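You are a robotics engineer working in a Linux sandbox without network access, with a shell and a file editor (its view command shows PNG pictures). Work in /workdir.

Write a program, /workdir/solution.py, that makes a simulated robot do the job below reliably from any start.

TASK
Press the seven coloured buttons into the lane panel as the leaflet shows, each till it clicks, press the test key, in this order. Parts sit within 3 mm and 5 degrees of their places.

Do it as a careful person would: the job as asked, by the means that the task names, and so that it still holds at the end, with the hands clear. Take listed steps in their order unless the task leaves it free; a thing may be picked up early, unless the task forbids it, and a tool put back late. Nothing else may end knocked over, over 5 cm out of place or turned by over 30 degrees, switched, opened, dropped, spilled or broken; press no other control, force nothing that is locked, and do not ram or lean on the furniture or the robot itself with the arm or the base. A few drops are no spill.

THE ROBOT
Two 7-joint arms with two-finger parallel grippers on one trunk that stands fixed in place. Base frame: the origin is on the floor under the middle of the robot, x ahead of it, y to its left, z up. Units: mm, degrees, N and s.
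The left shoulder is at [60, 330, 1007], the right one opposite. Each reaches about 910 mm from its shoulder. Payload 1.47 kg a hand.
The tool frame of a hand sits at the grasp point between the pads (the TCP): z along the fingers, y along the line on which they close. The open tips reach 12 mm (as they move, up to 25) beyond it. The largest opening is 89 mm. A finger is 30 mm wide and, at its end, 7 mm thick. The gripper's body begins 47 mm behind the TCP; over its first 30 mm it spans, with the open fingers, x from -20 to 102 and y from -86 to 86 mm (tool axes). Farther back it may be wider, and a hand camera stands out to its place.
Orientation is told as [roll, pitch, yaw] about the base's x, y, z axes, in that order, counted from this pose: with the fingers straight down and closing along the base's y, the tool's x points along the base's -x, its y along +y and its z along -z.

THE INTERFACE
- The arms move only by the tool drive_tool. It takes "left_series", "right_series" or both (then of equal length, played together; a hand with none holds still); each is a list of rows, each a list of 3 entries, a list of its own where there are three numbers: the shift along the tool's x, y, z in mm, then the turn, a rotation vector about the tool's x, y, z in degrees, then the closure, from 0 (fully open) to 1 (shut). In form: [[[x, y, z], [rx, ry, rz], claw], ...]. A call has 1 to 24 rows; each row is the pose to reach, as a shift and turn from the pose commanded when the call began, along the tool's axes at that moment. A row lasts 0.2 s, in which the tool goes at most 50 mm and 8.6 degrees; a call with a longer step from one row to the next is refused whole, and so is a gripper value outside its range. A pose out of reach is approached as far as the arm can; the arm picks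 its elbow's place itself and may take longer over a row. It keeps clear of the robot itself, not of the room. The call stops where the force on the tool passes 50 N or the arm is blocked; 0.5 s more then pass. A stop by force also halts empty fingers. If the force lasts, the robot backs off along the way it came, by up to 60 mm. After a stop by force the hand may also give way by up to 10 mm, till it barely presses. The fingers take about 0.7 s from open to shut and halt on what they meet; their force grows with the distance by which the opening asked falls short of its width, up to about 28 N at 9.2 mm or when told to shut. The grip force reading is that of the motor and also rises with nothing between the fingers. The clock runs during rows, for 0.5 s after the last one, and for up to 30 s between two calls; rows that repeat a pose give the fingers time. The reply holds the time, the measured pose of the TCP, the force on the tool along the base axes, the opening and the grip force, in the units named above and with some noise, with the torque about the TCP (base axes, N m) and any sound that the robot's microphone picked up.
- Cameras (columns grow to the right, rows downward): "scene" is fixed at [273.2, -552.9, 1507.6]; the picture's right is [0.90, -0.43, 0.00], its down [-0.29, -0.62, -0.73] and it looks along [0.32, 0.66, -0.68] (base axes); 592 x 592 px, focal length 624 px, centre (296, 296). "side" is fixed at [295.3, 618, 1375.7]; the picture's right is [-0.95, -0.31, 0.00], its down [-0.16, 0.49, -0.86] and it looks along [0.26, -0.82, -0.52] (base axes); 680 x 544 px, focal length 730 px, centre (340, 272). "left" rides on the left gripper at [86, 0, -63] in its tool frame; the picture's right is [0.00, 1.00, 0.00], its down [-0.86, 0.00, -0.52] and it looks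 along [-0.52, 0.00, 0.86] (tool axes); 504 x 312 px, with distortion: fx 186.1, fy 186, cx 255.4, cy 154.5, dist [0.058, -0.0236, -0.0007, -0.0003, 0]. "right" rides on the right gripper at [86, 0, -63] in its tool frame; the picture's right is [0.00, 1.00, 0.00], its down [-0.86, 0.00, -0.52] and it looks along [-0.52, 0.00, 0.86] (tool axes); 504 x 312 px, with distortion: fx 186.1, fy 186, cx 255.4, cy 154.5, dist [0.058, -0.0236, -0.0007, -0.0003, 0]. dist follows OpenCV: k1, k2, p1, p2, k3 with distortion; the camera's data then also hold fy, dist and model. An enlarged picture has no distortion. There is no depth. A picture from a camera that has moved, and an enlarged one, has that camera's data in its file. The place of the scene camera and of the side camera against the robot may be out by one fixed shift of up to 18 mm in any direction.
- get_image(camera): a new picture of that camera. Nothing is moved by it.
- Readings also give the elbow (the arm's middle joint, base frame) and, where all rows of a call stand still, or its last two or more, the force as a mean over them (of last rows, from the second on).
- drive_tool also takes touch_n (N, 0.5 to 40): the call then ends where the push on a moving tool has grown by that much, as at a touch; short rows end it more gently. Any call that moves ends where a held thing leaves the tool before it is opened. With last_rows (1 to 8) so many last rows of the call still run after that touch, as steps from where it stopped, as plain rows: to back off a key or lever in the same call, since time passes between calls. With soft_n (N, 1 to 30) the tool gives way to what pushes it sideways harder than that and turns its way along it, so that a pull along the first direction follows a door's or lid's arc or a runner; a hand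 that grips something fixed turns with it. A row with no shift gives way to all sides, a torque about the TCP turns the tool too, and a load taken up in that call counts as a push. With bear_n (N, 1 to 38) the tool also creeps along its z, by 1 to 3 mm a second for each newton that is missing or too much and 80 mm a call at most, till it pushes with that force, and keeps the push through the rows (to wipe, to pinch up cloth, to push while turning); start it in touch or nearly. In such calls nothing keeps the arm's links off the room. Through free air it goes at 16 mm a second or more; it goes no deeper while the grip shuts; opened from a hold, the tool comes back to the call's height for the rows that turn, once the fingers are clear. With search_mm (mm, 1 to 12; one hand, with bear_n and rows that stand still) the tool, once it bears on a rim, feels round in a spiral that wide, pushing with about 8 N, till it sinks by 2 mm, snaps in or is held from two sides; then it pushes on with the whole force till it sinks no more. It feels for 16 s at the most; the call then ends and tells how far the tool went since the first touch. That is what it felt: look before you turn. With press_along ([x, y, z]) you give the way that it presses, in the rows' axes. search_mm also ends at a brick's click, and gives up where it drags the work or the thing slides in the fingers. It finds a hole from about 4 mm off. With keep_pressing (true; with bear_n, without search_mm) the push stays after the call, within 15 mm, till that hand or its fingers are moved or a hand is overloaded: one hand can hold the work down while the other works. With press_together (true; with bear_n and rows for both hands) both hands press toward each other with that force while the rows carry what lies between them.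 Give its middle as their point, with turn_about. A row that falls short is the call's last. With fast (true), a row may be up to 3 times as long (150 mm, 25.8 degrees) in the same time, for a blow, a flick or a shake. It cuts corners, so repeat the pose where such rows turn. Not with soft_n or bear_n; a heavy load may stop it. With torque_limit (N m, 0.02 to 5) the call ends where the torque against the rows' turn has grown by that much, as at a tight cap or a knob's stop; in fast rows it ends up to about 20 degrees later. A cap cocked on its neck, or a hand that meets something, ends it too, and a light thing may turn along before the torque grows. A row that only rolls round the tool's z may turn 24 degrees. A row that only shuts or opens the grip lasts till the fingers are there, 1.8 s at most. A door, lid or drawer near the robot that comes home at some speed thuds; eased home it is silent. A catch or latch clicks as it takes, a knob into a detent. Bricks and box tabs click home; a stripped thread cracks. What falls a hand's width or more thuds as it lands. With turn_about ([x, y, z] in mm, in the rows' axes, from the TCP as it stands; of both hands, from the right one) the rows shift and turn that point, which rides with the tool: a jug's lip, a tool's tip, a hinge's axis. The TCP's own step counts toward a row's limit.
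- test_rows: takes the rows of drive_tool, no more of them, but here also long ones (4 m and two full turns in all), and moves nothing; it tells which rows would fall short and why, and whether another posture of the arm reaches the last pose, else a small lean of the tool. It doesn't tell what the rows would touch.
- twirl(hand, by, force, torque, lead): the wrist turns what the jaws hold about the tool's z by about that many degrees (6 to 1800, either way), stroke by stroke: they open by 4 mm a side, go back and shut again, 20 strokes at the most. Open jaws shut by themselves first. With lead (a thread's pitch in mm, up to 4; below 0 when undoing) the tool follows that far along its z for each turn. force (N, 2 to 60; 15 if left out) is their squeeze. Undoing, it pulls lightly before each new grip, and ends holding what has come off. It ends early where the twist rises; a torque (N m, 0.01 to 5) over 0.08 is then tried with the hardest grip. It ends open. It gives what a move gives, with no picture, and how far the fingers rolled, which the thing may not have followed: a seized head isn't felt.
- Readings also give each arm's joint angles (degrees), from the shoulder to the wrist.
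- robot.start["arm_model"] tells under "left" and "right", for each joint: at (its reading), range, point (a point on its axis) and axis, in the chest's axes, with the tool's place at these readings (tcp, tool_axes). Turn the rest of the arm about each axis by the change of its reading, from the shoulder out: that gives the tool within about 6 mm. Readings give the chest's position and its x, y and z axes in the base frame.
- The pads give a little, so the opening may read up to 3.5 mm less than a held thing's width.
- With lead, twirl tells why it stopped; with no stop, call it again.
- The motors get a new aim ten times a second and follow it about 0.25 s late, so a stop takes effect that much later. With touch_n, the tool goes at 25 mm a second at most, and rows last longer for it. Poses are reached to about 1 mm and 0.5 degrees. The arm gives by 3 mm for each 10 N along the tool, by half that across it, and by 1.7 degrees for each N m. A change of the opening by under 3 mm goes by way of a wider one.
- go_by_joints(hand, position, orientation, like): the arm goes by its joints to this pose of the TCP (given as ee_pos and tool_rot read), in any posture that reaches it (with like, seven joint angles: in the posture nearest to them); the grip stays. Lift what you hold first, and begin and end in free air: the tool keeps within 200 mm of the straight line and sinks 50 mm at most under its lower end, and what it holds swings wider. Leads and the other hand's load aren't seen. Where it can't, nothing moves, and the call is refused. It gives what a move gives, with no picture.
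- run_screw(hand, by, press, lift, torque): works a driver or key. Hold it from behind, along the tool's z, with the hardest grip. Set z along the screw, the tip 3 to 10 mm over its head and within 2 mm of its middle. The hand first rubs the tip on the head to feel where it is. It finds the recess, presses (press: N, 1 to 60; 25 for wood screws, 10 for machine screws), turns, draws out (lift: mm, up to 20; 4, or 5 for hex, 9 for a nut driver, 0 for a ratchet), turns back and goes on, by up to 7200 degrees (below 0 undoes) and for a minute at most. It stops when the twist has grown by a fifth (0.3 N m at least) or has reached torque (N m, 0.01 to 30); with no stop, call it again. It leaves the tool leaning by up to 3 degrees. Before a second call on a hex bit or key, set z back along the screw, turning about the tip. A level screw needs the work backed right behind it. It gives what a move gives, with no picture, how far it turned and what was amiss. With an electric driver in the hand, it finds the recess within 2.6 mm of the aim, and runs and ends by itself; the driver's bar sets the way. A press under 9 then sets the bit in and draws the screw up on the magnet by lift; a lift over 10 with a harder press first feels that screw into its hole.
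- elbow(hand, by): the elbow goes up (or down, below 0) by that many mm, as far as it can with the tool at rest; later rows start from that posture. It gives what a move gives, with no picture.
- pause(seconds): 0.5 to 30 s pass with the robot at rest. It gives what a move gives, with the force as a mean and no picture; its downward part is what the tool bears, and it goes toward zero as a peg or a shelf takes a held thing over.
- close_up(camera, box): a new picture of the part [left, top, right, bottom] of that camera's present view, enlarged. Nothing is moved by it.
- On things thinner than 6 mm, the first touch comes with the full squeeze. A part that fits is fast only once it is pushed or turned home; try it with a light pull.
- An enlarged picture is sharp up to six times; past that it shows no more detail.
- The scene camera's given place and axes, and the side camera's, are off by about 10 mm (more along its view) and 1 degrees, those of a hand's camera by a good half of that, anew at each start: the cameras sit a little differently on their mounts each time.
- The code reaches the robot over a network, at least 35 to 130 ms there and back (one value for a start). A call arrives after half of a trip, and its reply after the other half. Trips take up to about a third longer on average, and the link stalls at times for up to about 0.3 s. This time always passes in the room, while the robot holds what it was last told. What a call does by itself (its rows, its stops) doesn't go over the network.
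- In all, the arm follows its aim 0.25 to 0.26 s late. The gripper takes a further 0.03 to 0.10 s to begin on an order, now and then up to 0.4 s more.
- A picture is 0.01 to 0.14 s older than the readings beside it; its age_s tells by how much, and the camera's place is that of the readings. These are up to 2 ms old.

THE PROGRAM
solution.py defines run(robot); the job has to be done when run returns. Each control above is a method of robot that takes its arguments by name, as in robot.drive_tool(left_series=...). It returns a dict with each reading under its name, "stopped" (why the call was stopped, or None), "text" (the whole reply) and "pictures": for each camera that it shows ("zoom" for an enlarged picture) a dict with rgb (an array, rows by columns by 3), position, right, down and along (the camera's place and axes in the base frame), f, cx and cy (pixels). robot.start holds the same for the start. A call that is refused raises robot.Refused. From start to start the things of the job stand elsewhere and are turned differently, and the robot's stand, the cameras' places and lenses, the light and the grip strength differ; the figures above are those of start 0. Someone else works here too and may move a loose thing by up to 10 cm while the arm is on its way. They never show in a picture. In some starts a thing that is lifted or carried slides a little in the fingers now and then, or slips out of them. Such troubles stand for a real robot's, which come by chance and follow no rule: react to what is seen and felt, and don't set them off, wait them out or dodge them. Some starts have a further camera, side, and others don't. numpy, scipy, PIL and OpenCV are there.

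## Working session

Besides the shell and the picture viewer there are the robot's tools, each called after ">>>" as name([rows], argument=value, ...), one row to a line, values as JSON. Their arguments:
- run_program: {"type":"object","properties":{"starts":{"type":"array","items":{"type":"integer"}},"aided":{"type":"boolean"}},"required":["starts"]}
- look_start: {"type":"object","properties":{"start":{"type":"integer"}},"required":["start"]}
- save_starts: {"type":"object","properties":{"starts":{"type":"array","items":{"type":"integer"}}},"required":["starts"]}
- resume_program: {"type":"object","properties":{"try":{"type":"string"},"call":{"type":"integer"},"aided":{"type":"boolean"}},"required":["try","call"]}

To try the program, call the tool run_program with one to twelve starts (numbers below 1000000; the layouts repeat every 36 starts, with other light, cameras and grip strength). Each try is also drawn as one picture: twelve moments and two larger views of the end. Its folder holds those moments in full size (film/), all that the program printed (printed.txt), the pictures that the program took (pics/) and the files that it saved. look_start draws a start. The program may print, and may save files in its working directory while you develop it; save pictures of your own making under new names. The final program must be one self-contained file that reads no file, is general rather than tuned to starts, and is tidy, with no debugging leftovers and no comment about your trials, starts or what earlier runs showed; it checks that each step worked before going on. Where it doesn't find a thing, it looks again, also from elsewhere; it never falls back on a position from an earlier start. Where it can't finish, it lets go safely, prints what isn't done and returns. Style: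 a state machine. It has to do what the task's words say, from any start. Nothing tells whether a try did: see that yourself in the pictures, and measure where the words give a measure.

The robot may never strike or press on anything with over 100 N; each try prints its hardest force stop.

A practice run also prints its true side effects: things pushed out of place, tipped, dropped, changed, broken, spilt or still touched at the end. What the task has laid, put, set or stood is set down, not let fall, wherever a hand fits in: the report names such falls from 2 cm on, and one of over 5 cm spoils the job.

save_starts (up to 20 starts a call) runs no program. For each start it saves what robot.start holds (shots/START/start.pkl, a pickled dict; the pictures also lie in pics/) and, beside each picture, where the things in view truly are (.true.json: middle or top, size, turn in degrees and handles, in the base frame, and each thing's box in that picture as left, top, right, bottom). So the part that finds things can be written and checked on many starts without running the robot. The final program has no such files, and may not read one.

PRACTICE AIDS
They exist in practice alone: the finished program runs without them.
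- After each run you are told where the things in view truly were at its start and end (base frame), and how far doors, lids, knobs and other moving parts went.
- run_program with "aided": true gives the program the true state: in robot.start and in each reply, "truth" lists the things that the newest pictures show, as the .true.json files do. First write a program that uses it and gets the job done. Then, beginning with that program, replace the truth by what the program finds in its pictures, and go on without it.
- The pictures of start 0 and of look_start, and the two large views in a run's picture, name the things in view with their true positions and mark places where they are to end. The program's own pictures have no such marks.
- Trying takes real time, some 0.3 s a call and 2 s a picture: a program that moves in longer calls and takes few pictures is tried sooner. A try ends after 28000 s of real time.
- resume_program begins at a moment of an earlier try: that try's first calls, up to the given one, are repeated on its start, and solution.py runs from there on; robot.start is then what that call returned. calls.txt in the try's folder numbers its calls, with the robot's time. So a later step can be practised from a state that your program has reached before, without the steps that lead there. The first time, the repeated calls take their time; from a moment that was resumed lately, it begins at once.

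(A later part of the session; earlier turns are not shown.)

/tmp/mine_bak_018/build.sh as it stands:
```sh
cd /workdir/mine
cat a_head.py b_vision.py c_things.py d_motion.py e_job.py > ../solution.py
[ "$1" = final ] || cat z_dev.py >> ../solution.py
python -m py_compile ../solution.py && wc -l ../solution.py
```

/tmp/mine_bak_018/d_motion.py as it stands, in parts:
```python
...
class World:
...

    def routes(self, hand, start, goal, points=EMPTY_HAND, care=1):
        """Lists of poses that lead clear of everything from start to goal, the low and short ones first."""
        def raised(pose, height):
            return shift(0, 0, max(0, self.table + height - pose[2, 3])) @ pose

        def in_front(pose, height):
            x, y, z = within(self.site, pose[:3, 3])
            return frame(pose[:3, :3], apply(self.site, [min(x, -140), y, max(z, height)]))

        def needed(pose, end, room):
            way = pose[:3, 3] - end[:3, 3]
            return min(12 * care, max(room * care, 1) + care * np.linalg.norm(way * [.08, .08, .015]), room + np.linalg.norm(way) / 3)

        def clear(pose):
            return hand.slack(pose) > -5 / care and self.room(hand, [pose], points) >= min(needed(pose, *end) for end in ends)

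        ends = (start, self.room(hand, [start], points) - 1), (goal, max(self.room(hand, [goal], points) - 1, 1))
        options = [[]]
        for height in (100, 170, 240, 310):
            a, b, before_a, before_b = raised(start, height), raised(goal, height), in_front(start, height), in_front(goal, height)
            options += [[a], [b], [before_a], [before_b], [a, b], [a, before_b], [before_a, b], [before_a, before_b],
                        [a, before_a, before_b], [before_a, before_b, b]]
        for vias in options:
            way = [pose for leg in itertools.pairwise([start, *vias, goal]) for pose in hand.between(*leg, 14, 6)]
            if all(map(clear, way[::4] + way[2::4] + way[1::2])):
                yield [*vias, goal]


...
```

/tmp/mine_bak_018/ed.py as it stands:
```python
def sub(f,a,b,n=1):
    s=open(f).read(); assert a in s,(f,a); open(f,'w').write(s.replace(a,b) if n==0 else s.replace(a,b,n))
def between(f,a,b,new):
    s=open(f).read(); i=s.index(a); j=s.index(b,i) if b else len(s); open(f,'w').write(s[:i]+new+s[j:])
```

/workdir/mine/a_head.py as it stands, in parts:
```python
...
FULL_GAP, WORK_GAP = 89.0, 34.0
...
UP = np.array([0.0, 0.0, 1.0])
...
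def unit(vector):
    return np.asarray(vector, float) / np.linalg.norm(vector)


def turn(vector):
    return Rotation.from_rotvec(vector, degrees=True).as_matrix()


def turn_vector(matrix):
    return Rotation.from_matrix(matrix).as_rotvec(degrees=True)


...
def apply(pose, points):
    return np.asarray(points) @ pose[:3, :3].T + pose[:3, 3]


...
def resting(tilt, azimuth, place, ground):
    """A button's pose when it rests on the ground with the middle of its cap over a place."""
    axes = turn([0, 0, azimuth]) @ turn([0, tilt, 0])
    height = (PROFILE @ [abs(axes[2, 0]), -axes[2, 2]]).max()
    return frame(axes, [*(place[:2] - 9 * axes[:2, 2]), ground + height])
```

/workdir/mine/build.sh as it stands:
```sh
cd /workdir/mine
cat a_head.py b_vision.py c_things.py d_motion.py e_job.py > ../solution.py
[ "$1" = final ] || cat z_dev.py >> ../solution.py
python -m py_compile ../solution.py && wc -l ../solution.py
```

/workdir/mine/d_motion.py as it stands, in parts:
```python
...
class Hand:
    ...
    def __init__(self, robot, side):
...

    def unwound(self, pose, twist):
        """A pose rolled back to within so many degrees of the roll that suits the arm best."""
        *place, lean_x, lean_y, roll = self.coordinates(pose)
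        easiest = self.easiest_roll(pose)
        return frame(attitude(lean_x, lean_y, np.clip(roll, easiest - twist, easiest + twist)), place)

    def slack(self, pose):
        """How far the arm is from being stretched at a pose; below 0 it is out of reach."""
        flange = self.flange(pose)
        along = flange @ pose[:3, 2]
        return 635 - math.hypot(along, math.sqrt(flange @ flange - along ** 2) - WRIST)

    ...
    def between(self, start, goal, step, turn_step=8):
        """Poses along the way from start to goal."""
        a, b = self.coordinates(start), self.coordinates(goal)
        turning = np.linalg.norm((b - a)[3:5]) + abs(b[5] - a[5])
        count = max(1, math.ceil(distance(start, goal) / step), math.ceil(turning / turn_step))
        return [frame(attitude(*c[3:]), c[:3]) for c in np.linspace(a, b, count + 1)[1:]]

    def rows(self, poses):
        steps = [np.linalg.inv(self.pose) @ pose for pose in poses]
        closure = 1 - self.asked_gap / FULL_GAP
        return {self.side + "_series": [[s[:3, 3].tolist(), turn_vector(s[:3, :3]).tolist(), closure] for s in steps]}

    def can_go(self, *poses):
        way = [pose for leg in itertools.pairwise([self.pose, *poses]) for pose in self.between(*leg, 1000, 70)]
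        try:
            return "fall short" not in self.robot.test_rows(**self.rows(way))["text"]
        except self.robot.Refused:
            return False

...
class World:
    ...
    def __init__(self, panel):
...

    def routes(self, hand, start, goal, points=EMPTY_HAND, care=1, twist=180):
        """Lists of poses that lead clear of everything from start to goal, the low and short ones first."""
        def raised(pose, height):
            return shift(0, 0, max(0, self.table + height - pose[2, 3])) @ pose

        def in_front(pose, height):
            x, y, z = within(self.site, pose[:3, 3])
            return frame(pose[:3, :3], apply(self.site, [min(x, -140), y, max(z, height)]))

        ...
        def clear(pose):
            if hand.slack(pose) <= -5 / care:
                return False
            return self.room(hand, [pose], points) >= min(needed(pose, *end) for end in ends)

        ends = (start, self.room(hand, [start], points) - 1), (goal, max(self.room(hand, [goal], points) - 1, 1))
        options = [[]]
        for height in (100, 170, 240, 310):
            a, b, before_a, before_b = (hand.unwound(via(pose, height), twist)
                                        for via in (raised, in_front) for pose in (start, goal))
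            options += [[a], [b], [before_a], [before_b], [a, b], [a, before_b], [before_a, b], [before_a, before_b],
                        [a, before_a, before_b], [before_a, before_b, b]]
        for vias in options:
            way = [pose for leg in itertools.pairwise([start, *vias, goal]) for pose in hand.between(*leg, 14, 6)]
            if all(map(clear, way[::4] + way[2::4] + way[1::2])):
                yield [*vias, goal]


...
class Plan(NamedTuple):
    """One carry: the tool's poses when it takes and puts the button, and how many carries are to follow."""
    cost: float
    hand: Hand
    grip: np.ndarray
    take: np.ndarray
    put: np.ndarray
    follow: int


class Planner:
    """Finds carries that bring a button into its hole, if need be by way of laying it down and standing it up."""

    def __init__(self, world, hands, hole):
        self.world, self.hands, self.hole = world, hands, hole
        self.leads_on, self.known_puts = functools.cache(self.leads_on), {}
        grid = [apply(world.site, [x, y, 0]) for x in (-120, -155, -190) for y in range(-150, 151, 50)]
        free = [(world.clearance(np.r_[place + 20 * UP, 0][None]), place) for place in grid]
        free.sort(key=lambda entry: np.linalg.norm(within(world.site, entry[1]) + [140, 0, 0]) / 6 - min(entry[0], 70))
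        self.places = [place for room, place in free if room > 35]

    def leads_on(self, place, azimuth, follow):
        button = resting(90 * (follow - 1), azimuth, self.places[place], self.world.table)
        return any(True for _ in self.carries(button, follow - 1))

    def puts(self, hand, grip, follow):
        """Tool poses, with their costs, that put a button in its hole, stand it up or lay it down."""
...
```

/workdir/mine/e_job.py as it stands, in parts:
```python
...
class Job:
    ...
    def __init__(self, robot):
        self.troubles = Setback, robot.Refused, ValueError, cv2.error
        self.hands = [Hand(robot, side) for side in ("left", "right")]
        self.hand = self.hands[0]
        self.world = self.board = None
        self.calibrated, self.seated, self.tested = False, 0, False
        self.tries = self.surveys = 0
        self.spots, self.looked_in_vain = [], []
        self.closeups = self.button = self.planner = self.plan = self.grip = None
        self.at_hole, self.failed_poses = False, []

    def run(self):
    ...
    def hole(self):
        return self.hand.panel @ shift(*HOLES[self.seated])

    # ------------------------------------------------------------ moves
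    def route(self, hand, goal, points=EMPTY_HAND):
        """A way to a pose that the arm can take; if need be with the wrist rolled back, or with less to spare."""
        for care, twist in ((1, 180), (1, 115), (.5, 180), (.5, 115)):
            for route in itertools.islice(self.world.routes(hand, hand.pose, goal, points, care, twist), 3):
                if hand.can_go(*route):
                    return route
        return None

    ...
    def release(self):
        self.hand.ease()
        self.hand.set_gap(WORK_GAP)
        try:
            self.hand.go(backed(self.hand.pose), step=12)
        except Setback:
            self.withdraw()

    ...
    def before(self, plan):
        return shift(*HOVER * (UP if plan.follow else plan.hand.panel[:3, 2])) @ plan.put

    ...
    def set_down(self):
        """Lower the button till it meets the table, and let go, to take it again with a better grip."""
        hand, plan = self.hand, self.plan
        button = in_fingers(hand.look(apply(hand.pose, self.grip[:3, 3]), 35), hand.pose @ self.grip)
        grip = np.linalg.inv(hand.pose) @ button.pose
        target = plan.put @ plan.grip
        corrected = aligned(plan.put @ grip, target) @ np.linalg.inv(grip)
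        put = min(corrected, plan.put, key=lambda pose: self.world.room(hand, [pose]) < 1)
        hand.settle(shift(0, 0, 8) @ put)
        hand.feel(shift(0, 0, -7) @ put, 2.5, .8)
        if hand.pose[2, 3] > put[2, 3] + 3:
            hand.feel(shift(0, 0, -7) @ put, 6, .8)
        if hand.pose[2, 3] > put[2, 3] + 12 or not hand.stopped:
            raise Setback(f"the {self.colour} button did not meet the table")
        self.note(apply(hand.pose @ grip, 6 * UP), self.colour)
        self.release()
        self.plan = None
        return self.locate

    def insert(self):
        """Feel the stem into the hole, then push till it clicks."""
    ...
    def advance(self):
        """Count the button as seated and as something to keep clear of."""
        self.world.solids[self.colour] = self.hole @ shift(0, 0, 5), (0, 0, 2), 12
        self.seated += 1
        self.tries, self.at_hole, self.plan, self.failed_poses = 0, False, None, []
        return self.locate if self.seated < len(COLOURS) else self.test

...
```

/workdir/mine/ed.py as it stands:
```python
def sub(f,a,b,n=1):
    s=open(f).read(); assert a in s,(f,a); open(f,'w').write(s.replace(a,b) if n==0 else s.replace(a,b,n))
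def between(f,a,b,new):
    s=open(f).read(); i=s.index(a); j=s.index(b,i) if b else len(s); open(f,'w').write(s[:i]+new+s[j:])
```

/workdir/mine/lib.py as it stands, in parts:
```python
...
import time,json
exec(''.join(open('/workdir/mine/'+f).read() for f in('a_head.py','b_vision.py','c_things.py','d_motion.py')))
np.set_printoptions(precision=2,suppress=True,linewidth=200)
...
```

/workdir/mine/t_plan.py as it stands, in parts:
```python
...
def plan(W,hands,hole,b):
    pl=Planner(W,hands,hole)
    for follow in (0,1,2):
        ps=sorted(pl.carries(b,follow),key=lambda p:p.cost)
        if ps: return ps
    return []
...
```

```bash
cd /workdir/mine; cat > /tmp/e5.py <<'E'
import sys,re; sys.path.insert(0,'/workdir/mine')
from ed import *
a,b,c,m,j,z=('/workdir/mine/'+n+'.py' for n in 'a_head b_vision c_things d_motion e_job z_dev'.split())
between(m,'    def unwound(self','    def slack(self','')
sub(m,', care=1, twist=180):',', care=1):')
sub(m,'''hand.unwound(via(pose, height), twist)
                                        for via in (raised, in_front) for pose in (start, goal))''','''via(pose, height) for via in (raised, in_front) for pose in (start, goal))''')
sub(j,'''if need be with the wrist rolled back, or with less to spare."""
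        for care, twist in ((1, 180), (1, 115), (.5, 180), (.5, 115)):''','''if need be one with less to spare."""
        for care in (1, .5):''')
sub(j,'points, care, twist), 3)','points, care), 3)')
between(m,'    def rows(self, poses):','    def can_go(','''    def rows(self, poses):
        """The series for poses; its rotation vectors grow on past half a turn."""
        series, last = [], np.zeros(3)
        for step in np.linalg.inv(self.pose) @ poses:
            vector = turn_vector(step[:3, :3])
            last = vector - 360 * unit(vector) if np.linalg.norm(vector - last) > 180 else vector
            series.append([step[:3, 3].tolist(), last.tolist(), 1 - self.asked_gap / FULL_GAP])
        return {self.side + "_series": series}

''')
sub(m,'''    def __init__(self, world, hands, hole):
        self.world, self.hands, self.hole = world, hands, hole
''','''    def __init__(self, world, hands, hole, done):
        self.world, self.hands, self.hole, self.done = world, hands, hole, done
''')
sub(m,'''    def leads_on(self, place, azimuth, follow):
''','''    def leads_on(self, place, azimuth, follow):
        """Whether a button can be taken further from a place. Not so where that has been tried to no avail."""
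        if any(plan.follow == follow and np.linalg.norm(plan.place - self.places[place]) < 30 for plan in self.done):
            return False
''')
sub(m,'''    follow: int

''','''    follow: int

    @property
    def place(self):
        return apply(self.put @ self.grip, 9 * UP)

''')
sub(m,'''np.linalg.norm(plan.place - self.places[place]) < 30 for plan in self.done):''','''math.dist(plan.place, self.places[place][:2]) < 20 for plan in self.done):''')
sub(m,'''        return apply(self.put @ self.grip, 9 * UP)
''','''        return apply(self.put @ self.grip, 9 * UP)[:2]
''')
sub(j,'HOLES[self.seated])\n        for follow','HOLES[self.seated], self.set_downs)\n        for follow')
sub(j,'''        self.at_hole, self.failed_poses = False, []
''','''        self.at_hole, self.failed_poses, self.set_downs = False, [], []
''')
sub(j,'''        self.tries, self.at_hole, self.plan, self.failed_poses = 0, False, None, []
''','''        self.tries, self.at_hole, self.plan, self.failed_poses, self.set_downs = 0, False, None, [], []
''')
sub(j,'''        self.release()
        self.plan = None
''','''        self.set_downs.append(plan)
        self.release()
        self.plan = None
''')
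E
python /tmp/e5.py; sh build.sh; sed -n '/^class Plan(/,$p' d_motion.py
```

```text
1502 ../solution.py
class Plan(NamedTuple):
    """One carry: the tool's poses when it takes and puts the button, and how many carries are to follow."""
    cost: float
    hand: Hand
    grip: np.ndarray
    take: np.ndarray
    put: np.ndarray
    follow: int

    @property
    def place(self):
        return apply(self.put @ self.grip, 9 * UP)[:2]


class Planner:
    """Finds carries that bring a button into its hole, if need be by way of laying it down and standing it up."""

    def __init__(self, world, hands, hole, done):
        self.world, self.hands, self.hole, self.done = world, hands, hole, done
        self.leads_on, self.known_puts = functools.cache(self.leads_on), {}
        grid = [apply(world.site, [x, y, 0]) for x in (-120, -155, -190) for y in range(-150, 151, 50)]
        free = [(world.clearance(np.r_[place + 20 * UP, 0][None]), place) for place in grid]
        free.sort(key=lambda entry: np.linalg.norm(within(world.site, entry[1]) + [140, 0, 0]) / 6 - min(entry[0], 70))
        self.places = [place for room, place in free if room > 35]

    def leads_on(self, place, azimuth, follow):
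        """Whether a button can be taken further from a place. Not so where that has been tried to no avail."""
        if any(plan.follow == follow and math.dist(plan.place, self.places[place][:2]) < 20 for plan in self.done):
            return False
        button = resting(90 * (follow - 1), azimuth, self.places[place], self.world.table)
        return any(True for _ in self.carries(button, follow - 1))

    def puts(self, hand, grip, follow):
        """Tool poses, with their costs, that put a button in its hole, stand it up or lay it down."""
        if not follow:
            return self.world.holds(hand, grip, hand.panel @ shift(*self.hole))
        stances = [(0, 0)] if follow == 1 else itertools.product((90, 105, 120), range(0, 360, 45))
        found = []
        for (tilt, azimuth), place in itertools.product(stances, range(len(self.places))[:12 // follow ** 2]):
            holds = self.world.holds(hand, grip, resting(tilt, azimuth, self.places[place], self.world.table))
            if holds and self.leads_on(place, azimuth, follow):
                found += [(cost + place / 2 + tilt / 10, tool) for cost, tool in holds[:4]]
                if len(found) >= 6:
                    break
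        return sorted(found, key=FIRST)

    def carries(self, button, follow):
        for hand, (cost, grip) in itertools.product(self.hands, TURNING_GRIPS if follow else SEATING_GRIPS):
            for take_cost, take in self.world.holds(hand, grip, button)[:6]:
                if (key := (hand, id(grip), follow)) not in self.known_puts:
                    self.known_puts[key] = self.puts(hand, grip, follow)
                for put_cost, put in self.known_puts[key][:6]:
                    rolling = abs(hand.coordinates(take)[5] - hand.coordinates(put)[5])
                    yield Plan(cost + take_cost + put_cost + rolling / 60, hand, grip, take, put, follow)
```

```bash
cd /workdir/mine; cat > /tmp/e6.py <<'E'
import sys,re; sys.path.insert(0,'/workdir/mine')
from ed import *
a,b,c,m,j,z=('/workdir/mine/'+n+'.py' for n in 'a_head b_vision c_things d_motion e_job z_dev'.split())
between(m,'    def leads_on(self','        button = resting(90 *','''    def fresh_places(self, follow):
        """The best places by number, but for those where the button has been set down like this before."""
        used = [apply(plan.put @ plan.grip, 9 * UP)[:2] for plan in self.set_downs if plan.follow == follow]
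        fresh = [number for number, place in enumerate(self.places) if all(math.dist(place[:2], at) > 20 for at in used)]
        return fresh[:12 if follow == 1 else 3]

    def leads_on(self, place, azimuth, follow):
''')
sub(m,'''        fresh = [number for number, place in enumerate(self.places) if all(math.dist(place[:2], at) > 20 for at in used)]''','''        fresh = [rank for rank, place in enumerate(self.places) if all(math.dist(place[:2], at) > 20 for at in used)]''')
sub(m,'The best places by number, but','The ranks of the best places, but')
sub(m,'range(len(self.places))[:12 // follow ** 2])','self.fresh_places(follow))')
sub(m,'''hole, done):
        self.world, self.hands, self.hole, self.done = world, hands, hole, done''','''hole, set_downs):
        self.world, self.hands, self.hole, self.set_downs = world, hands, hole, set_downs''')
sub(m,'''
    @property
    def place(self):
        return apply(self.put @ self.grip, 9 * UP)[:2]
''','')
E
python /tmp/e6.py; sh build.sh;  for f in a_head b_vision c_things d_motion e_job; do awk -v f=$f 'length>120{print f":"NR": "$0}' $f.py; done; cat t_plan.py
```

```text
1501 ../solution.py
from lib import *
import glob,types
def truth(s):
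    T={}
    for f in glob.glob(f'/workdir/shots/{s}/pics/*.true.json'):
        for t in json.load(open(f))['things']: T[t['name']]=t
    return T
def setup(s):
    T=truth(s); key=np.array(T['test key']['centre']); P=frame(FACE,key+FACE@[-90,30,-4])
    st=pickle.load(open(f'/workdir/shots/{s}/start.pkl','rb')); robot=types.SimpleNamespace(start=st)
    hands=[Hand(robot,k) for k in('left','right')]
    for h in hands: h.panel=P
    W=World(P)
    W.solids['holder']=(frame(turn([0,0,0]),[key[0]-46,key[1]-180,752]),HOLDER,0)
    B={}
    for c in COLOURS:
        t=T[c+' lane button']; az={3:132,8:187,22:-161}.get(s,0)
        B[c]=frame(turn([0,0,az])@turn([0,t['tilt'],0]),t['centre'])
    W.solids['board']=(W.board(max([120]+[within(W.site,b[:3,3])[0]+(50 if s==8 else 35) for b in B.values()]),0)@shift(0,-100,0),BOARD,0)
    return W,hands,B
def plan(W,hands,hole,b):
    pl=Planner(W,hands,hole)
    for follow in (0,1,2):
        ps=sorted(pl.carries(b,follow),key=lambda p:p.cost)
        if ps: return ps
    return []
if __name__=='__main__':
  for s in map(int,sys.argv[1:]):
    W,hands,B=setup(s); out=[]
    for i,c in enumerate(COLOURS):
        W.loose=[B[k][:3,3] for k in COLOURS[i+1:]]
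        t=time.time(); ps=plan(W,hands,HOLES[i],B[c]); t=time.time()-t
        if not ps: out.append(f'{c}: NONE {within(W.site,B[c][:3,3])} {t:.1f}')
        else:
            p=ps[0]; out.append(f'{p.hand.side[0]}{p.follow} {p.cost:.0f} l{angle(p.take[:3,2],-UP):.0f} {t:.1f}s')
        W.solids[c]=(W.panel@shift(*HOLES[i])@shift(0,0,5),(0,0,2),12)
    print(s,' | '.join(out),flush=True)
```

>>> run_program(starts=[2003,3010,4017,5024,6031,7038,8045,9052,10059,11066,12073,13080], aided=true)

```text
start 2003: the program ran to its end; ended at 1265 s after 914 calls; force stops 0; side effects: lp black on the floor; picture: runs/022_start2003/film.png
truly, at the start (base frame, mm): red lane button middle [354.0, -115.0, 758.0], turned -66.0 degrees; white lane button middle [433.0, 113.0, 758.0], turned -36.0 degrees; green lane button middle [446.0, 207.0, 758.0], turned -158.0 degrees; yellow lane button middle [642.0, 55.0, 758.0], turned 72.0 degrees; blue lane button middle [446.0, -104.0, 758.0], turned -102.0 degrees; black lane button middle [373.0, 108.0, 758.0], turned 172.0 degrees; orange lane button middle [494.0, 71.0, 758.0], turned 85.0 degrees; test key middle [542.0, 160.0, 811.0], slid to -0.0 (shut 0.0, open 3.0); button holder middle [496.0, -20.0, 752.0], turned -90.0 degrees; divider plate middle [506.0, 520.0, 792.0], turned 0.0 degrees
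truly, at the end (base frame, mm): red lane button middle [579.0, 340.0, 858.0], turned -107.0 degrees; white lane button middle [579.0, 280.0, 858.0], turned -56.0 degrees; green lane button middle [579.0, 220.0, 858.0], turned -144.0 degrees; yellow lane button middle [579.0, 160.0, 858.0], turned -62.0 degrees; blue lane button middle [545.0, 340.0, 809.0], turned -57.0 degrees; black lane button middle [225.0, 98.0, 19.0], turned 4.0 degrees; orange lane button middle [494.0, 71.0, 758.0], turned 85.0 degrees; test key middle [542.0, 160.0, 811.0], slid to -0.0 (shut 0.0, open 3.0); divider plate middle [506.0, 556.0, 792.0], turned 0.0 degrees; divider plate middle [506.0, 520.0, 792.0], turned 0.0 degrees; divider plate middle [506.0, 592.0, 792.0], turned 0.0 degrees; divider plate middle [506.0, 628.0, 792.0], turned 0.0 degrees; fork hood middle [536.0, -440.0, 768.0], turned -90.0 degrees; plate holder middle [506.0, 575.0, 758.0], turned -90.0 degrees; new tine middle [658.0, -580.0, 748.0], turned -91.0 degrees; new tine middle [710.0, -580.0, 748.0], turned -89.0 degrees
truly, parts that move: test key slides from 0 (shut) to 3 (open) mm: -0 at the start, -0 to -0 on the way, -0 at the end
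Not done: the black button, the orange button, the test key

start 3010: the program ran to its end; ended at 675 s after 403 calls; force stops 0; side effects: none; picture: runs/022_start3010/film.png
truly, at the start (base frame, mm): red lane button middle [531.0, 137.0, 759.0], turned -71.0 degrees; white lane button middle [630.0, -20.0, 758.0], turned 167.0 degrees; green lane button middle [404.0, -51.0, 758.0], turned -115.0 degrees; yellow lane button middle [332.0, 78.0, 758.0], turned -27.0 degrees; blue lane button middle [646.0, 120.0, 758.0], turned 60.0 degrees; black lane button middle [334.0, 146.0, 758.0], turned -89.0 degrees; orange lane button middle [595.0, 121.0, 758.0], turned -147.0 degrees; test key middle [542.0, 210.0, 811.0], slid to -0.0 (shut 0.0, open 3.0); button holder middle [496.0, 30.0, 752.0], turned -90.0 degrees
truly, at the end (base frame, mm): red lane button middle [579.0, 390.0, 858.0], turned -144.0 degrees; white lane button middle [579.0, 330.0, 858.0], turned -176.0 degrees; green lane button middle [579.0, 270.0, 858.0], turned -105.0 degrees; yellow lane button middle [579.0, 210.0, 858.0], turned -41.0 degrees; blue lane button middle [545.0, 390.0, 809.0], turned 72.0 degrees; black lane button middle [545.0, 330.0, 809.0], turned -108.0 degrees; orange lane button middle [545.0, 270.0, 809.0], turned -88.0 degrees; test key middle [542.0, 210.0, 811.0], slid to -0.0 (shut 0.0, open 3.0); divider plate middle [506.0, 570.0, 792.0], turned 0.0 degrees; divider plate middle [506.0, 606.0, 792.0], turned 0.0 degrees; divider plate middle [506.0, 642.0, 792.0], turned 0.0 degrees; divider plate middle [506.0, 678.0, 792.0], turned 0.0 degrees; fork hood middle [536.0, -390.0, 768.0], turned -90.0 degrees; new tine middle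 [658.0, -530.0, 748.0], turned -91.0 degrees; plate holder middle [506.0, 625.0, 758.0], turned -90.0 degrees; new tine middle [710.0, -530.0, 748.0], turned -89.0 degrees
truly, parts that move: test key slides from 0 (shut) to 3 (open) mm: -0 at the start, -0 to 1.9 on the way, -0 at the end
All seven buttons clicked home and the test key is pressed.

start 4017: the program ran to its end; ended at 467 s after 298 calls; force stops 0; side effects: none; picture: runs/022_start4017/film.png
truly, at the start (base frame, mm): red lane button middle [691.0, -199.0, 758.0], turned -71.0 degrees; white lane button middle [501.0, -227.0, 758.0], turned -115.0 degrees; green lane button middle [338.0, -192.0, 758.0], turned -130.0 degrees; yellow lane button middle [449.0, 15.0, 758.0], turned 94.0 degrees; blue lane button middle [334.0, -131.0, 758.0], turned -128.0 degrees; black lane button middle [509.0, -17.0, 758.0], turned -63.0 degrees; orange lane button middle [402.0, -10.0, 758.0], turned -141.0 degrees; test key middle [542.0, 60.0, 811.0], slid to -0.0 (shut 0.0, open 3.0); button holder middle [496.0, -120.0, 752.0], turned -90.0 degrees
truly, at the end (base frame, mm): red lane button middle [579.0, 240.0, 858.0], turned -79.0 degrees; white lane button middle [579.0, 180.0, 858.0], turned -106.0 degrees; green lane button middle [579.0, 120.0, 858.0], turned -129.0 degrees; yellow lane button middle [579.0, 60.0, 858.0], turned 92.0 degrees; blue lane button middle [545.0, 240.0, 809.0], turned -113.0 degrees; black lane button middle [545.0, 180.0, 809.0], turned -74.0 degrees; orange lane button middle [545.0, 120.0, 809.0], turned -126.0 degrees; test key middle [542.0, 60.0, 811.0], slid to -0.0 (shut 0.0, open 3.0); divider plate middle [506.0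, 528.0, 792.0], turned 0.0 degrees; divider plate middle [506.0, 492.0, 792.0], turned 0.0 degrees; fork hood middle [536.0, -540.0, 768.0], turned -90.0 degrees; divider plate middle [506.0, 456.0, 792.0], turned 0.0 degrees; divider plate middle [506.0, 420.0, 792.0], turned 0.0 degrees; plate holder middle [506.0, 475.0, 758.0], turned -90.0 degrees; scrap tray middle [606.0, -425.0, 755.0], turned -90.0 degrees; square pot middle [516.0, 720.0, 785.0], turned -90.0 degrees
truly, parts that move: test key slides from 0 (shut) to 3 (open) mm: -0 at the start, -0 to 2.1 on the way, -0 at the end
All seven buttons clicked home and the test key is pressed.

start 5024: the program ran to its end; ended at 582 s after 380 calls; force stops 0; side effects: none; picture: runs/022_start5024/film.png
truly, at the start (base frame, mm): red lane button middle [424.0, -35.0, 758.0], turned -10.0 degrees; white lane button middle [581.0, -313.0, 758.0], turned -64.0 degrees; green lane button middle [496.0, -125.0, 758.0], turned 148.0 degrees; yellow lane button middle [497.0, -66.0, 758.0], turned 86.0 degrees; blue lane button middle [708.0, -257.0, 758.0], turned 55.0 degrees; black lane button middle [597.0, -118.0, 758.0], turned -11.0 degrees; orange lane button middle [483.0, -326.0, 758.0], turned 37.0 degrees; test key middle [592.0, -40.0, 811.0], slid to -0.0 (shut 0.0, open 3.0); button holder middle [546.0, -220.0, 752.0], turned -90.0 degrees
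truly, at the end (base frame, mm): red lane button middle [629.0, 140.0, 858.0], turned -18.0 degrees; white lane button middle [629.0, 80.0, 858.0], turned -75.0 degrees; green lane button middle [629.0, 20.0, 858.0], turned 132.0 degrees; yellow lane button middle [629.0, -40.0, 858.0], turned 88.0 degrees; blue lane button middle [595.0, 140.0, 809.0], turned 96.0 degrees; black lane button middle [595.0, 80.0, 809.0], turned 101.0 degrees; orange lane button middle [595.0, 20.0, 809.0], turned 53.0 degrees; test key middle [592.0, -40.0, 811.0], slid to -0.0 (shut 0.0, open 3.0); divider plate middle [556.0, 428.0, 792.0], turned 0.0 degrees; square pot middle [566.0, 620.0, 785.0], turned -90.0 degrees; fork hood middle [586.0, -640.0, 768.0], turned -90.0 degrees; divider plate middle [556.0, 392.0, 792.0], turned 0.0 degrees; divider plate middle [556.0, 356.0, 792.0], turned 0.0 degrees; scrap tray middle [656.0, -525.0, 755.0], turned -90.0 degrees; divider plate middle [556.0, 320.0, 792.0], turned 0.0 degrees; plate holder middle [556.0, 375.0, 758.0], turned -90.0 degrees
truly, parts that move: test key slides from 0 (shut) to 3 (open) mm: -0 at the start, -0 to 2.1 on the way, -0 at the end
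All seven buttons clicked home and the test key is pressed.

start 6031: the program ran to its end; ended at 565 s after 369 calls; force stops 0; side effects: none; picture: runs/022_start6031/film.png
truly, at the start (base frame, mm): red lane button middle [553.0, -119.0, 758.0], turned 131.0 degrees; white lane button middle [535.0, 123.0, 758.0], turned -7.0 degrees; green lane button middle [409.0, -31.0, 758.0], turned 150.0 degrees; yellow lane button middle [514.0, 67.0, 758.0], turned 14.0 degrees; blue lane button middle [413.0, -89.0, 758.0], turned -30.0 degrees; black lane button middle [632.0, -107.0, 758.0], turned 168.0 degrees; orange lane button middle [501.0, 187.0, 758.0], turned -87.0 degrees; test key middle [592.0, 160.0, 811.0], slid to -0.0 (shut 0.0, open 3.0); button holder middle [546.0, -20.0, 752.0], turned -90.0 degrees
truly, at the end (base frame, mm): red lane button middle [629.0, 340.0, 858.0], turned -34.0 degrees; white lane button middle [629.0, 280.0, 858.0], turned 67.0 degrees; green lane button middle [629.0, 220.0, 858.0], turned 136.0 degrees; yellow lane button middle [629.0, 160.0, 858.0], turned 25.0 degrees; blue lane button middle [595.0, 340.0, 809.0], turned -81.0 degrees; black lane button middle [595.0, 280.0, 809.0], turned 159.0 degrees; orange lane button middle [595.0, 220.0, 809.0], turned -89.0 degrees; test key middle [592.0, 160.0, 811.0], slid to -0.0 (shut 0.0, open 3.0); divider plate middle [556.0, 556.0, 792.0], turned 0.0 degrees; divider plate middle [556.0, 520.0, 792.0], turned 0.0 degrees; divider plate middle [556.0, 592.0, 792.0], turned 0.0 degrees; divider plate middle [556.0, 628.0, 792.0], turned 0.0 degrees; fork hood middle [586.0, -440.0, 768.0], turned -90.0 degrees; plate holder middle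 [556.0, 575.0, 758.0], turned -90.0 degrees; new tine middle [708.0, -580.0, 748.0], turned -91.0 degrees; new tine middle [760.0, -580.0, 748.0], turned -89.0 degrees
truly, parts that move: test key slides from 0 (shut) to 3 (open) mm: -0 at the start, -0 to 2.1 on the way, -0 at the end
All seven buttons clicked home and the test key is pressed.

start 7038: the program ran to its end; ended at 498 s after 313 calls; force stops 0; side effects: none; picture: runs/022_start7038/film.png
truly, at the start (base frame, mm): red lane button middle [400.0, -194.0, 758.0], turned 59.0 degrees; white lane button middle [652.0, -33.0, 758.0], turned -24.0 degrees; green lane button middle [670.0, -83.0, 758.0], turned -52.0 degrees; yellow lane button middle [523.0, -211.0, 758.0], turned 125.0 degrees; blue lane button middle [524.0, 28.0, 758.0], turned -99.0 degrees; black lane button middle [453.0, 4.0, 758.0], turned -21.0 degrees; orange lane button middle [570.0, -9.0, 758.0], turned -79.0 degrees; test key middle [592.0, 60.0, 811.0], slid to -0.0 (shut 0.0, open 3.0); button holder middle [546.0, -120.0, 752.0], turned -90.0 degrees; divider plate middle [556.0, 420.0, 792.0], turned 0.0 degrees
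truly, at the end (base frame, mm): red lane button middle [629.0, 240.0, 858.0], turned 71.0 degrees; white lane button middle [629.0, 180.0, 858.0], turned 52.0 degrees; green lane button middle [629.0, 120.0, 858.0], turned -36.0 degrees; yellow lane button middle [629.0, 60.0, 858.0], turned 112.0 degrees; blue lane button middle [595.0, 240.0, 809.0], turned -95.0 degrees; black lane button middle [595.0, 180.0, 809.0], turned -33.0 degrees; orange lane button middle [595.0, 120.0, 809.0], turned 79.0 degrees; test key middle [592.0, 60.0, 811.0], slid to -0.0 (shut 0.0, open 3.0); divider plate middle [556.0, 528.0, 792.0], turned 0.0 degrees; divider plate middle [556.0, 492.0, 792.0], turned 0.0 degrees; divider plate middle [556.0, 456.0, 792.0], turned 0.0 degrees; fork hood middle [586.0, -540.0, 768.0], turned -90.0 degrees; divider plate middle [556.0, 420.0, 792.0], turned 0.0 degrees; plate holder middle [556.0, 475.0, 758.0], turned -90.0 degrees; square pot middle [566.0, 720.0, 785.0], turned -90.0 degrees; scrap tray middle [656.0, -425.0, 755.0], turned -90.0 degrees
truly, parts that move: test key slides from 0 (shut) to 3 (open) mm: -0 at the start, -0 to 2.1 on the way, -0 at the end
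All seven buttons clicked home and the test key is pressed.

start 8045: the program ran to its end; ended at 590 s after 375 calls; force stops 0; side effects: none; picture: runs/022_start8045/film.png
truly, at the start (base frame, mm): red lane button middle [699.0, -198.0, 758.0], turned -67.0 degrees; white lane button middle [409.0, -67.0, 758.0], turned 178.0 degrees; green lane button middle [339.0, -218.0, 758.0], turned 79.0 degrees; yellow lane button middle [353.0, -166.0, 758.0], turned -17.0 degrees; blue lane button middle [499.0, -18.0, 758.0], turned 106.0 degrees; black lane button middle [630.0, -258.0, 758.0], turned -9.0 degrees; orange lane button middle [362.0, -34.0, 758.0], turned 3.0 degrees; test key middle [542.0, 10.0, 811.0], slid to -0.0 (shut 0.0, open 3.0); button holder middle [496.0, -170.0, 752.0], turned -90.0 degrees; divider plate middle [506.0, 370.0, 792.0], turned 0.0 degrees
truly, at the end (base frame, mm): red lane button middle [579.0, 190.0, 858.0], turned -76.0 degrees; white lane button middle [579.0, 130.0, 858.0], turned 176.0 degrees; green lane button middle [579.0, 70.0, 858.0], turned 93.0 degrees; yellow lane button middle [579.0, 10.0, 858.0], turned -27.0 degrees; blue lane button middle [545.0, 190.0, 809.0], turned 26.0 degrees; black lane button middle [545.0, 130.0, 809.0], turned 33.0 degrees; orange lane button middle [545.0, 70.0, 809.0], turned 6.0 degrees; test key middle [542.0, 10.0, 811.0], slid to -0.0 (shut 0.0, open 3.0); divider plate middle [506.0, 478.0, 792.0], turned 0.0 degrees; fork hood middle [536.0, -590.0, 768.0], turned -90.0 degrees; divider plate middle [506.0, 442.0, 792.0], turned 0.0 degrees; divider plate middle [506.0, 406.0, 792.0], turned 0.0 degrees; square pot middle [516.0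, 670.0, 785.0], turned -90.0 degrees; scrap tray middle [606.0, -475.0, 755.0], turned -90.0 degrees; divider plate middle [506.0, 370.0, 792.0], turned 0.0 degrees; plate holder middle [506.0, 425.0, 758.0], turned -90.0 degrees
truly, parts that move: test key slides from 0 (shut) to 3 (open) mm: -0 at the start, -0 to 2 on the way, -0 at the end
All seven buttons clicked home and the test key is pressed.

start 9052: the program ran to its end; ended at 767 s after 444 calls; force stops 0; side effects: none; picture: runs/022_start9052/film.png
truly, at the start (base frame, mm): red lane button middle [633.0, -55.0, 758.0], turned -7.0 degrees; white lane button middle [439.0, 199.0, 758.0], turned -53.0 degrees; green lane button middle [432.0, 146.0, 758.0], turned 60.0 degrees; yellow lane button middle [339.0, -9.0, 758.0], turned 141.0 degrees; blue lane button middle [618.0, 128.0, 758.0], turned -101.0 degrees; black lane button middle [636.0, 6.0, 758.0], turned 90.0 degrees; orange lane button middle [501.0, 144.0, 758.0], turned 55.0 degrees; test key middle [542.0, 210.0, 811.0], slid to -0.0 (shut 0.0, open 3.0); button holder middle [496.0, 30.0, 752.0], turned -90.0 degrees; divider plate middle [506.0, 570.0, 792.0], turned 0.0 degrees
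truly, at the end (base frame, mm): red lane button middle [579.0, 390.0, 858.0], turned 122.0 degrees; white lane button middle [579.0, 330.0, 858.0], turned -67.0 degrees; green lane button middle [579.0, 270.0, 858.0], turned 72.0 degrees; yellow lane button middle [579.0, 210.0, 858.0], turned 125.0 degrees; blue lane button middle [545.0, 390.0, 809.0], turned 64.0 degrees; black lane button middle [545.0, 330.0, 809.0], turned 90.0 degrees; orange lane button middle [545.0, 270.0, 809.0], turned 116.0 degrees; test key middle [542.0, 210.0, 811.0], slid to -0.0 (shut 0.0, open 3.0); divider plate middle [506.0, 570.0, 792.0], turned 0.0 degrees; divider plate middle [506.0, 606.0, 792.0], turned 0.0 degrees; divider plate middle [506.0, 642.0, 792.0], turned 0.0 degrees; divider plate middle [506.0, 678.0, 792.0], turned 0.0 degrees; fork hood middle [536.0, -390.0, 768.0], turned -90.0 degrees; new tine middle [658.0, -530.0, 748.0], turned -91.0 degrees; plate holder middle [506.0, 625.0, 758.0], turned -90.0 degrees; new tine middle [710.0, -530.0, 748.0], turned -89.0 degrees
truly, parts that move: test key slides from 0 (shut) to 3 (open) mm: -0 at the start, -0 to 2.1 on the way, -0 at the end
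All seven buttons clicked home and the test key is pressed.

start 10059: the program ran to its end; ended at 557 s after 347 calls; force stops 0; side effects: none; picture: runs/022_start10059/film.png
truly, at the start (base frame, mm): red lane button middle [553.0, -273.0, 758.0], turned 39.0 degrees; white lane button middle [485.0, -2.0, 758.0], turned 103.0 degrees; green lane button middle [448.0, -56.0, 758.0], turned 40.0 degrees; yellow lane button middle [403.0, -272.0, 758.0], turned 73.0 degrees; blue lane button middle [508.0, -87.0, 758.0], turned 42.0 degrees; black lane button middle [361.0, -180.0, 758.0], turned -122.0 degrees; orange lane button middle [346.0, -131.0, 758.0], turned -176.0 degrees; test key middle [542.0, 10.0, 811.0], slid to -0.0 (shut 0.0, open 3.0); button holder middle [496.0, -170.0, 752.0], turned -90.0 degrees
truly, at the end (base frame, mm): red lane button middle [579.0, 190.0, 858.0], turned 55.0 degrees; white lane button middle [579.0, 130.0, 858.0], turned 43.0 degrees; green lane button middle [579.0, 70.0, 858.0], turned 55.0 degrees; yellow lane button middle [579.0, 10.0, 858.0], turned 89.0 degrees; blue lane button middle [545.0, 190.0, 809.0], turned 58.0 degrees; black lane button middle [545.0, 130.0, 809.0], turned -110.0 degrees; orange lane button middle [545.0, 70.0, 809.0], turned -173.0 degrees; test key middle [542.0, 10.0, 811.0], slid to -0.0 (shut 0.0, open 3.0); divider plate middle [506.0, 478.0, 792.0], turned 0.0 degrees; fork hood middle [536.0, -590.0, 768.0], turned -90.0 degrees; divider plate middle [506.0, 442.0, 792.0], turned 0.0 degrees; divider plate middle [506.0, 406.0, 792.0], turned 0.0 degrees; square pot middle [516.0, 670.0, 785.0], turned -90.0 degrees; scrap tray middle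 [606.0, -475.0, 755.0], turned -90.0 degrees; divider plate middle [506.0, 370.0, 792.0], turned 0.0 degrees; plate holder middle [506.0, 425.0, 758.0], turned -90.0 degrees
truly, parts that move: test key slides from 0 (shut) to 3 (open) mm: -0 at the start, -0 to 2.1 on the way, -0 at the end
All seven buttons clicked home and the test key is pressed.

start 11066: the program ran to its end; ended at 583 s after 379 calls; force stops 0; side effects: none; picture: runs/022_start11066/film.png
truly, at the start (base frame, mm): red lane button middle [421.0, -146.0, 764.0], turned 163.0 degrees; white lane button middle [656.0, -142.0, 758.0], turned -158.0 degrees; green lane button middle [355.0, -75.0, 758.0], turned -91.0 degrees; yellow lane button middle [654.0, -198.0, 758.0], turned 83.0 degrees; blue lane button middle [358.0, 49.0, 758.0], turned 100.0 degrees; black lane button middle [518.0, -216.0, 758.0], turned 31.0 degrees; orange lane button middle [493.0, 23.0, 758.0], turned -91.0 degrees; test key middle [542.0, 60.0, 811.0], slid to -0.0 (shut 0.0, open 3.0); divider plate middle [506.0, 420.0, 792.0], turned 0.0 degrees; button holder middle [496.0, -120.0, 752.0], turned -90.0 degrees; divider plate middle [506.0, 456.0, 792.0], turned 0.0 degrees
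truly, at the end (base frame, mm): red lane button middle [579.0, 240.0, 858.0], turned -159.0 degrees; white lane button middle [579.0, 180.0, 858.0], turned -144.0 degrees; green lane button middle [579.0, 120.0, 858.0], turned -90.0 degrees; yellow lane button middle [579.0, 60.0, 858.0], turned 108.0 degrees; blue lane button middle [545.0, 240.0, 809.0], turned 95.0 degrees; black lane button middle [545.0, 180.0, 809.0], turned 47.0 degrees; orange lane button middle [545.0, 120.0, 809.0], turned 177.0 degrees; test key middle [542.0, 60.0, 811.0], slid to -0.0 (shut 0.0, open 3.0); divider plate middle [506.0, 528.0, 792.0], turned 0.0 degrees; divider plate middle [506.0, 492.0, 792.0], turned 0.0 degrees; fork hood middle [536.0, -540.0, 768.0], turned -90.0 degrees; divider plate middle [506.0, 456.0, 792.0], turned 0.0 degrees; divider plate middle [506.0, 420.0, 792.0], turned 0.0 degrees; plate holder middle [506.0, 475.0, 758.0], turned -90.0 degrees; scrap tray middle [606.0, -425.0, 755.0], turned -90.0 degrees; square pot middle [516.0, 720.0, 785.0], turned -90.0 degrees
truly, parts that move: test key slides from 0 (shut) to 3 (open) mm: -0 at the start, -0 to 1.9 on the way, -0 at the end
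All seven buttons clicked home and the test key is pressed.

start 12073: the program ran to its end; ended at 575 s after 341 calls; force stops 0; side effects: none; picture: runs/022_start12073/film.png
truly, at the start (base frame, mm): red lane button middle [758.0, 83.0, 758.0], turned 15.0 degrees; white lane button middle [567.0, -123.0, 758.0], turned 24.0 degrees; green lane button middle [533.0, 92.0, 758.0], turned 20.0 degrees; yellow lane button middle [596.0, 74.0, 758.0], turned -105.0 degrees; blue lane button middle [390.0, 48.0, 758.0], turned 140.0 degrees; black lane button middle [654.0, 71.0, 758.0], turned 5.0 degrees; orange lane button middle [409.0, -35.0, 758.0], turned -101.0 degrees; test key middle [592.0, 160.0, 811.0], slid to -0.0 (shut 0.0, open 3.0); button holder middle [546.0, -20.0, 752.0], turned -90.0 degrees; divider plate middle [556.0, 520.0, 792.0], turned 0.0 degrees
truly, at the end (base frame, mm): red lane button middle [629.0, 340.0, 858.0], turned 23.0 degrees; white lane button middle [629.0, 280.0, 858.0], turned 38.0 degrees; green lane button middle [629.0, 220.0, 858.0], turned 32.0 degrees; yellow lane button middle [629.0, 160.0, 858.0], turned 26.0 degrees; blue lane button middle [595.0, 340.0, 809.0], turned 85.0 degrees; black lane button middle [595.0, 280.0, 809.0], turned 75.0 degrees; orange lane button middle [595.0, 220.0, 809.0], turned -88.0 degrees; test key middle [592.0, 160.0, 811.0], slid to -0.0 (shut 0.0, open 3.0); divider plate middle [556.0, 556.0, 792.0], turned 0.0 degrees; divider plate middle [556.0, 520.0, 792.0], turned 0.0 degrees; divider plate middle [556.0, 592.0, 792.0], turned 0.0 degrees; divider plate middle [556.0, 628.0, 792.0], turned 0.0 degrees; fork hood middle [586.0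, -440.0, 768.0], turned -90.0 degrees; plate holder middle [556.0, 575.0, 758.0], turned -90.0 degrees; new tine middle [708.0, -580.0, 748.0], turned -91.0 degrees; new tine middle [760.0, -580.0, 748.0], turned -89.0 degrees
truly, parts that move: test key slides from 0 (shut) to 3 (open) mm: -0 at the start, -0 to 2.1 on the way, -0 at the end
All seven buttons clicked home and the test key is pressed.

start 13080: the program ran to its end; ended at 634 s after 408 calls; force stops 0; side effects: none; picture: runs/022_start13080/film.png
truly, at the start (base frame, mm): red lane button middle [364.0, 16.0, 758.0], turned 98.0 degrees; white lane button middle [488.0, -175.0, 758.0], turned -164.0 degrees; green lane button middle [594.0, 36.0, 758.0], turned -31.0 degrees; yellow lane button middle [346.0, -118.0, 758.0], turned 169.0 degrees; blue lane button middle [653.0, -55.0, 758.0], turned -165.0 degrees; black lane button middle [435.0, 64.0, 758.0], turned 163.0 degrees; orange lane button middle [411.0, -169.0, 758.0], turned 122.0 degrees; test key middle [542.0, 110.0, 811.0], slid to -0.0 (shut 0.0, open 3.0); button holder middle [496.0, -70.0, 752.0], turned -90.0 degrees; divider plate middle [506.0, 470.0, 792.0], turned 0.0 degrees; divider plate middle [506.0, 506.0, 792.0], turned 0.0 degrees
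truly, at the end (base frame, mm): red lane button middle [579.0, 290.0, 858.0], turned 94.0 degrees; white lane button middle [579.0, 230.0, 858.0], turned -155.0 degrees; green lane button middle [579.0, 170.0, 858.0], turned -27.0 degrees; yellow lane button middle [579.0, 110.0, 858.0], turned 160.0 degrees; blue lane button middle [545.0, 290.0, 809.0], turned -155.0 degrees; black lane button middle [545.0, 230.0, 809.0], turned 151.0 degrees; orange lane button middle [545.0, 170.0, 809.0], turned 129.0 degrees; test key middle [542.0, 110.0, 811.0], slid to -0.0 (shut 0.0, open 3.0); divider plate middle [506.0, 542.0, 792.0], turned 0.0 degrees; divider plate middle [506.0, 506.0, 792.0], turned 0.0 degrees; divider plate middle [506.0, 578.0, 792.0], turned 0.0 degrees; divider plate middle [506.0, 470.0, 792.0], turned 0.0 degrees; fork hood middle [536.0, -490.0, 768.0], turned -90.0 degrees; plate holder middle [506.0, 525.0, 758.0], turned -90.0 degrees; new tine middle [658.0, -630.0, 748.0], turned -91.0 degrees; scrap tray middle [606.0, -375.0, 755.0], turned -90.0 degrees
truly, parts that move: test key slides from 0 (shut) to 3 (open) mm: -0 at the start, -0 to 2.1 on the way, -0 at the end
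All seven buttons clicked home and the test key is pressed.
```

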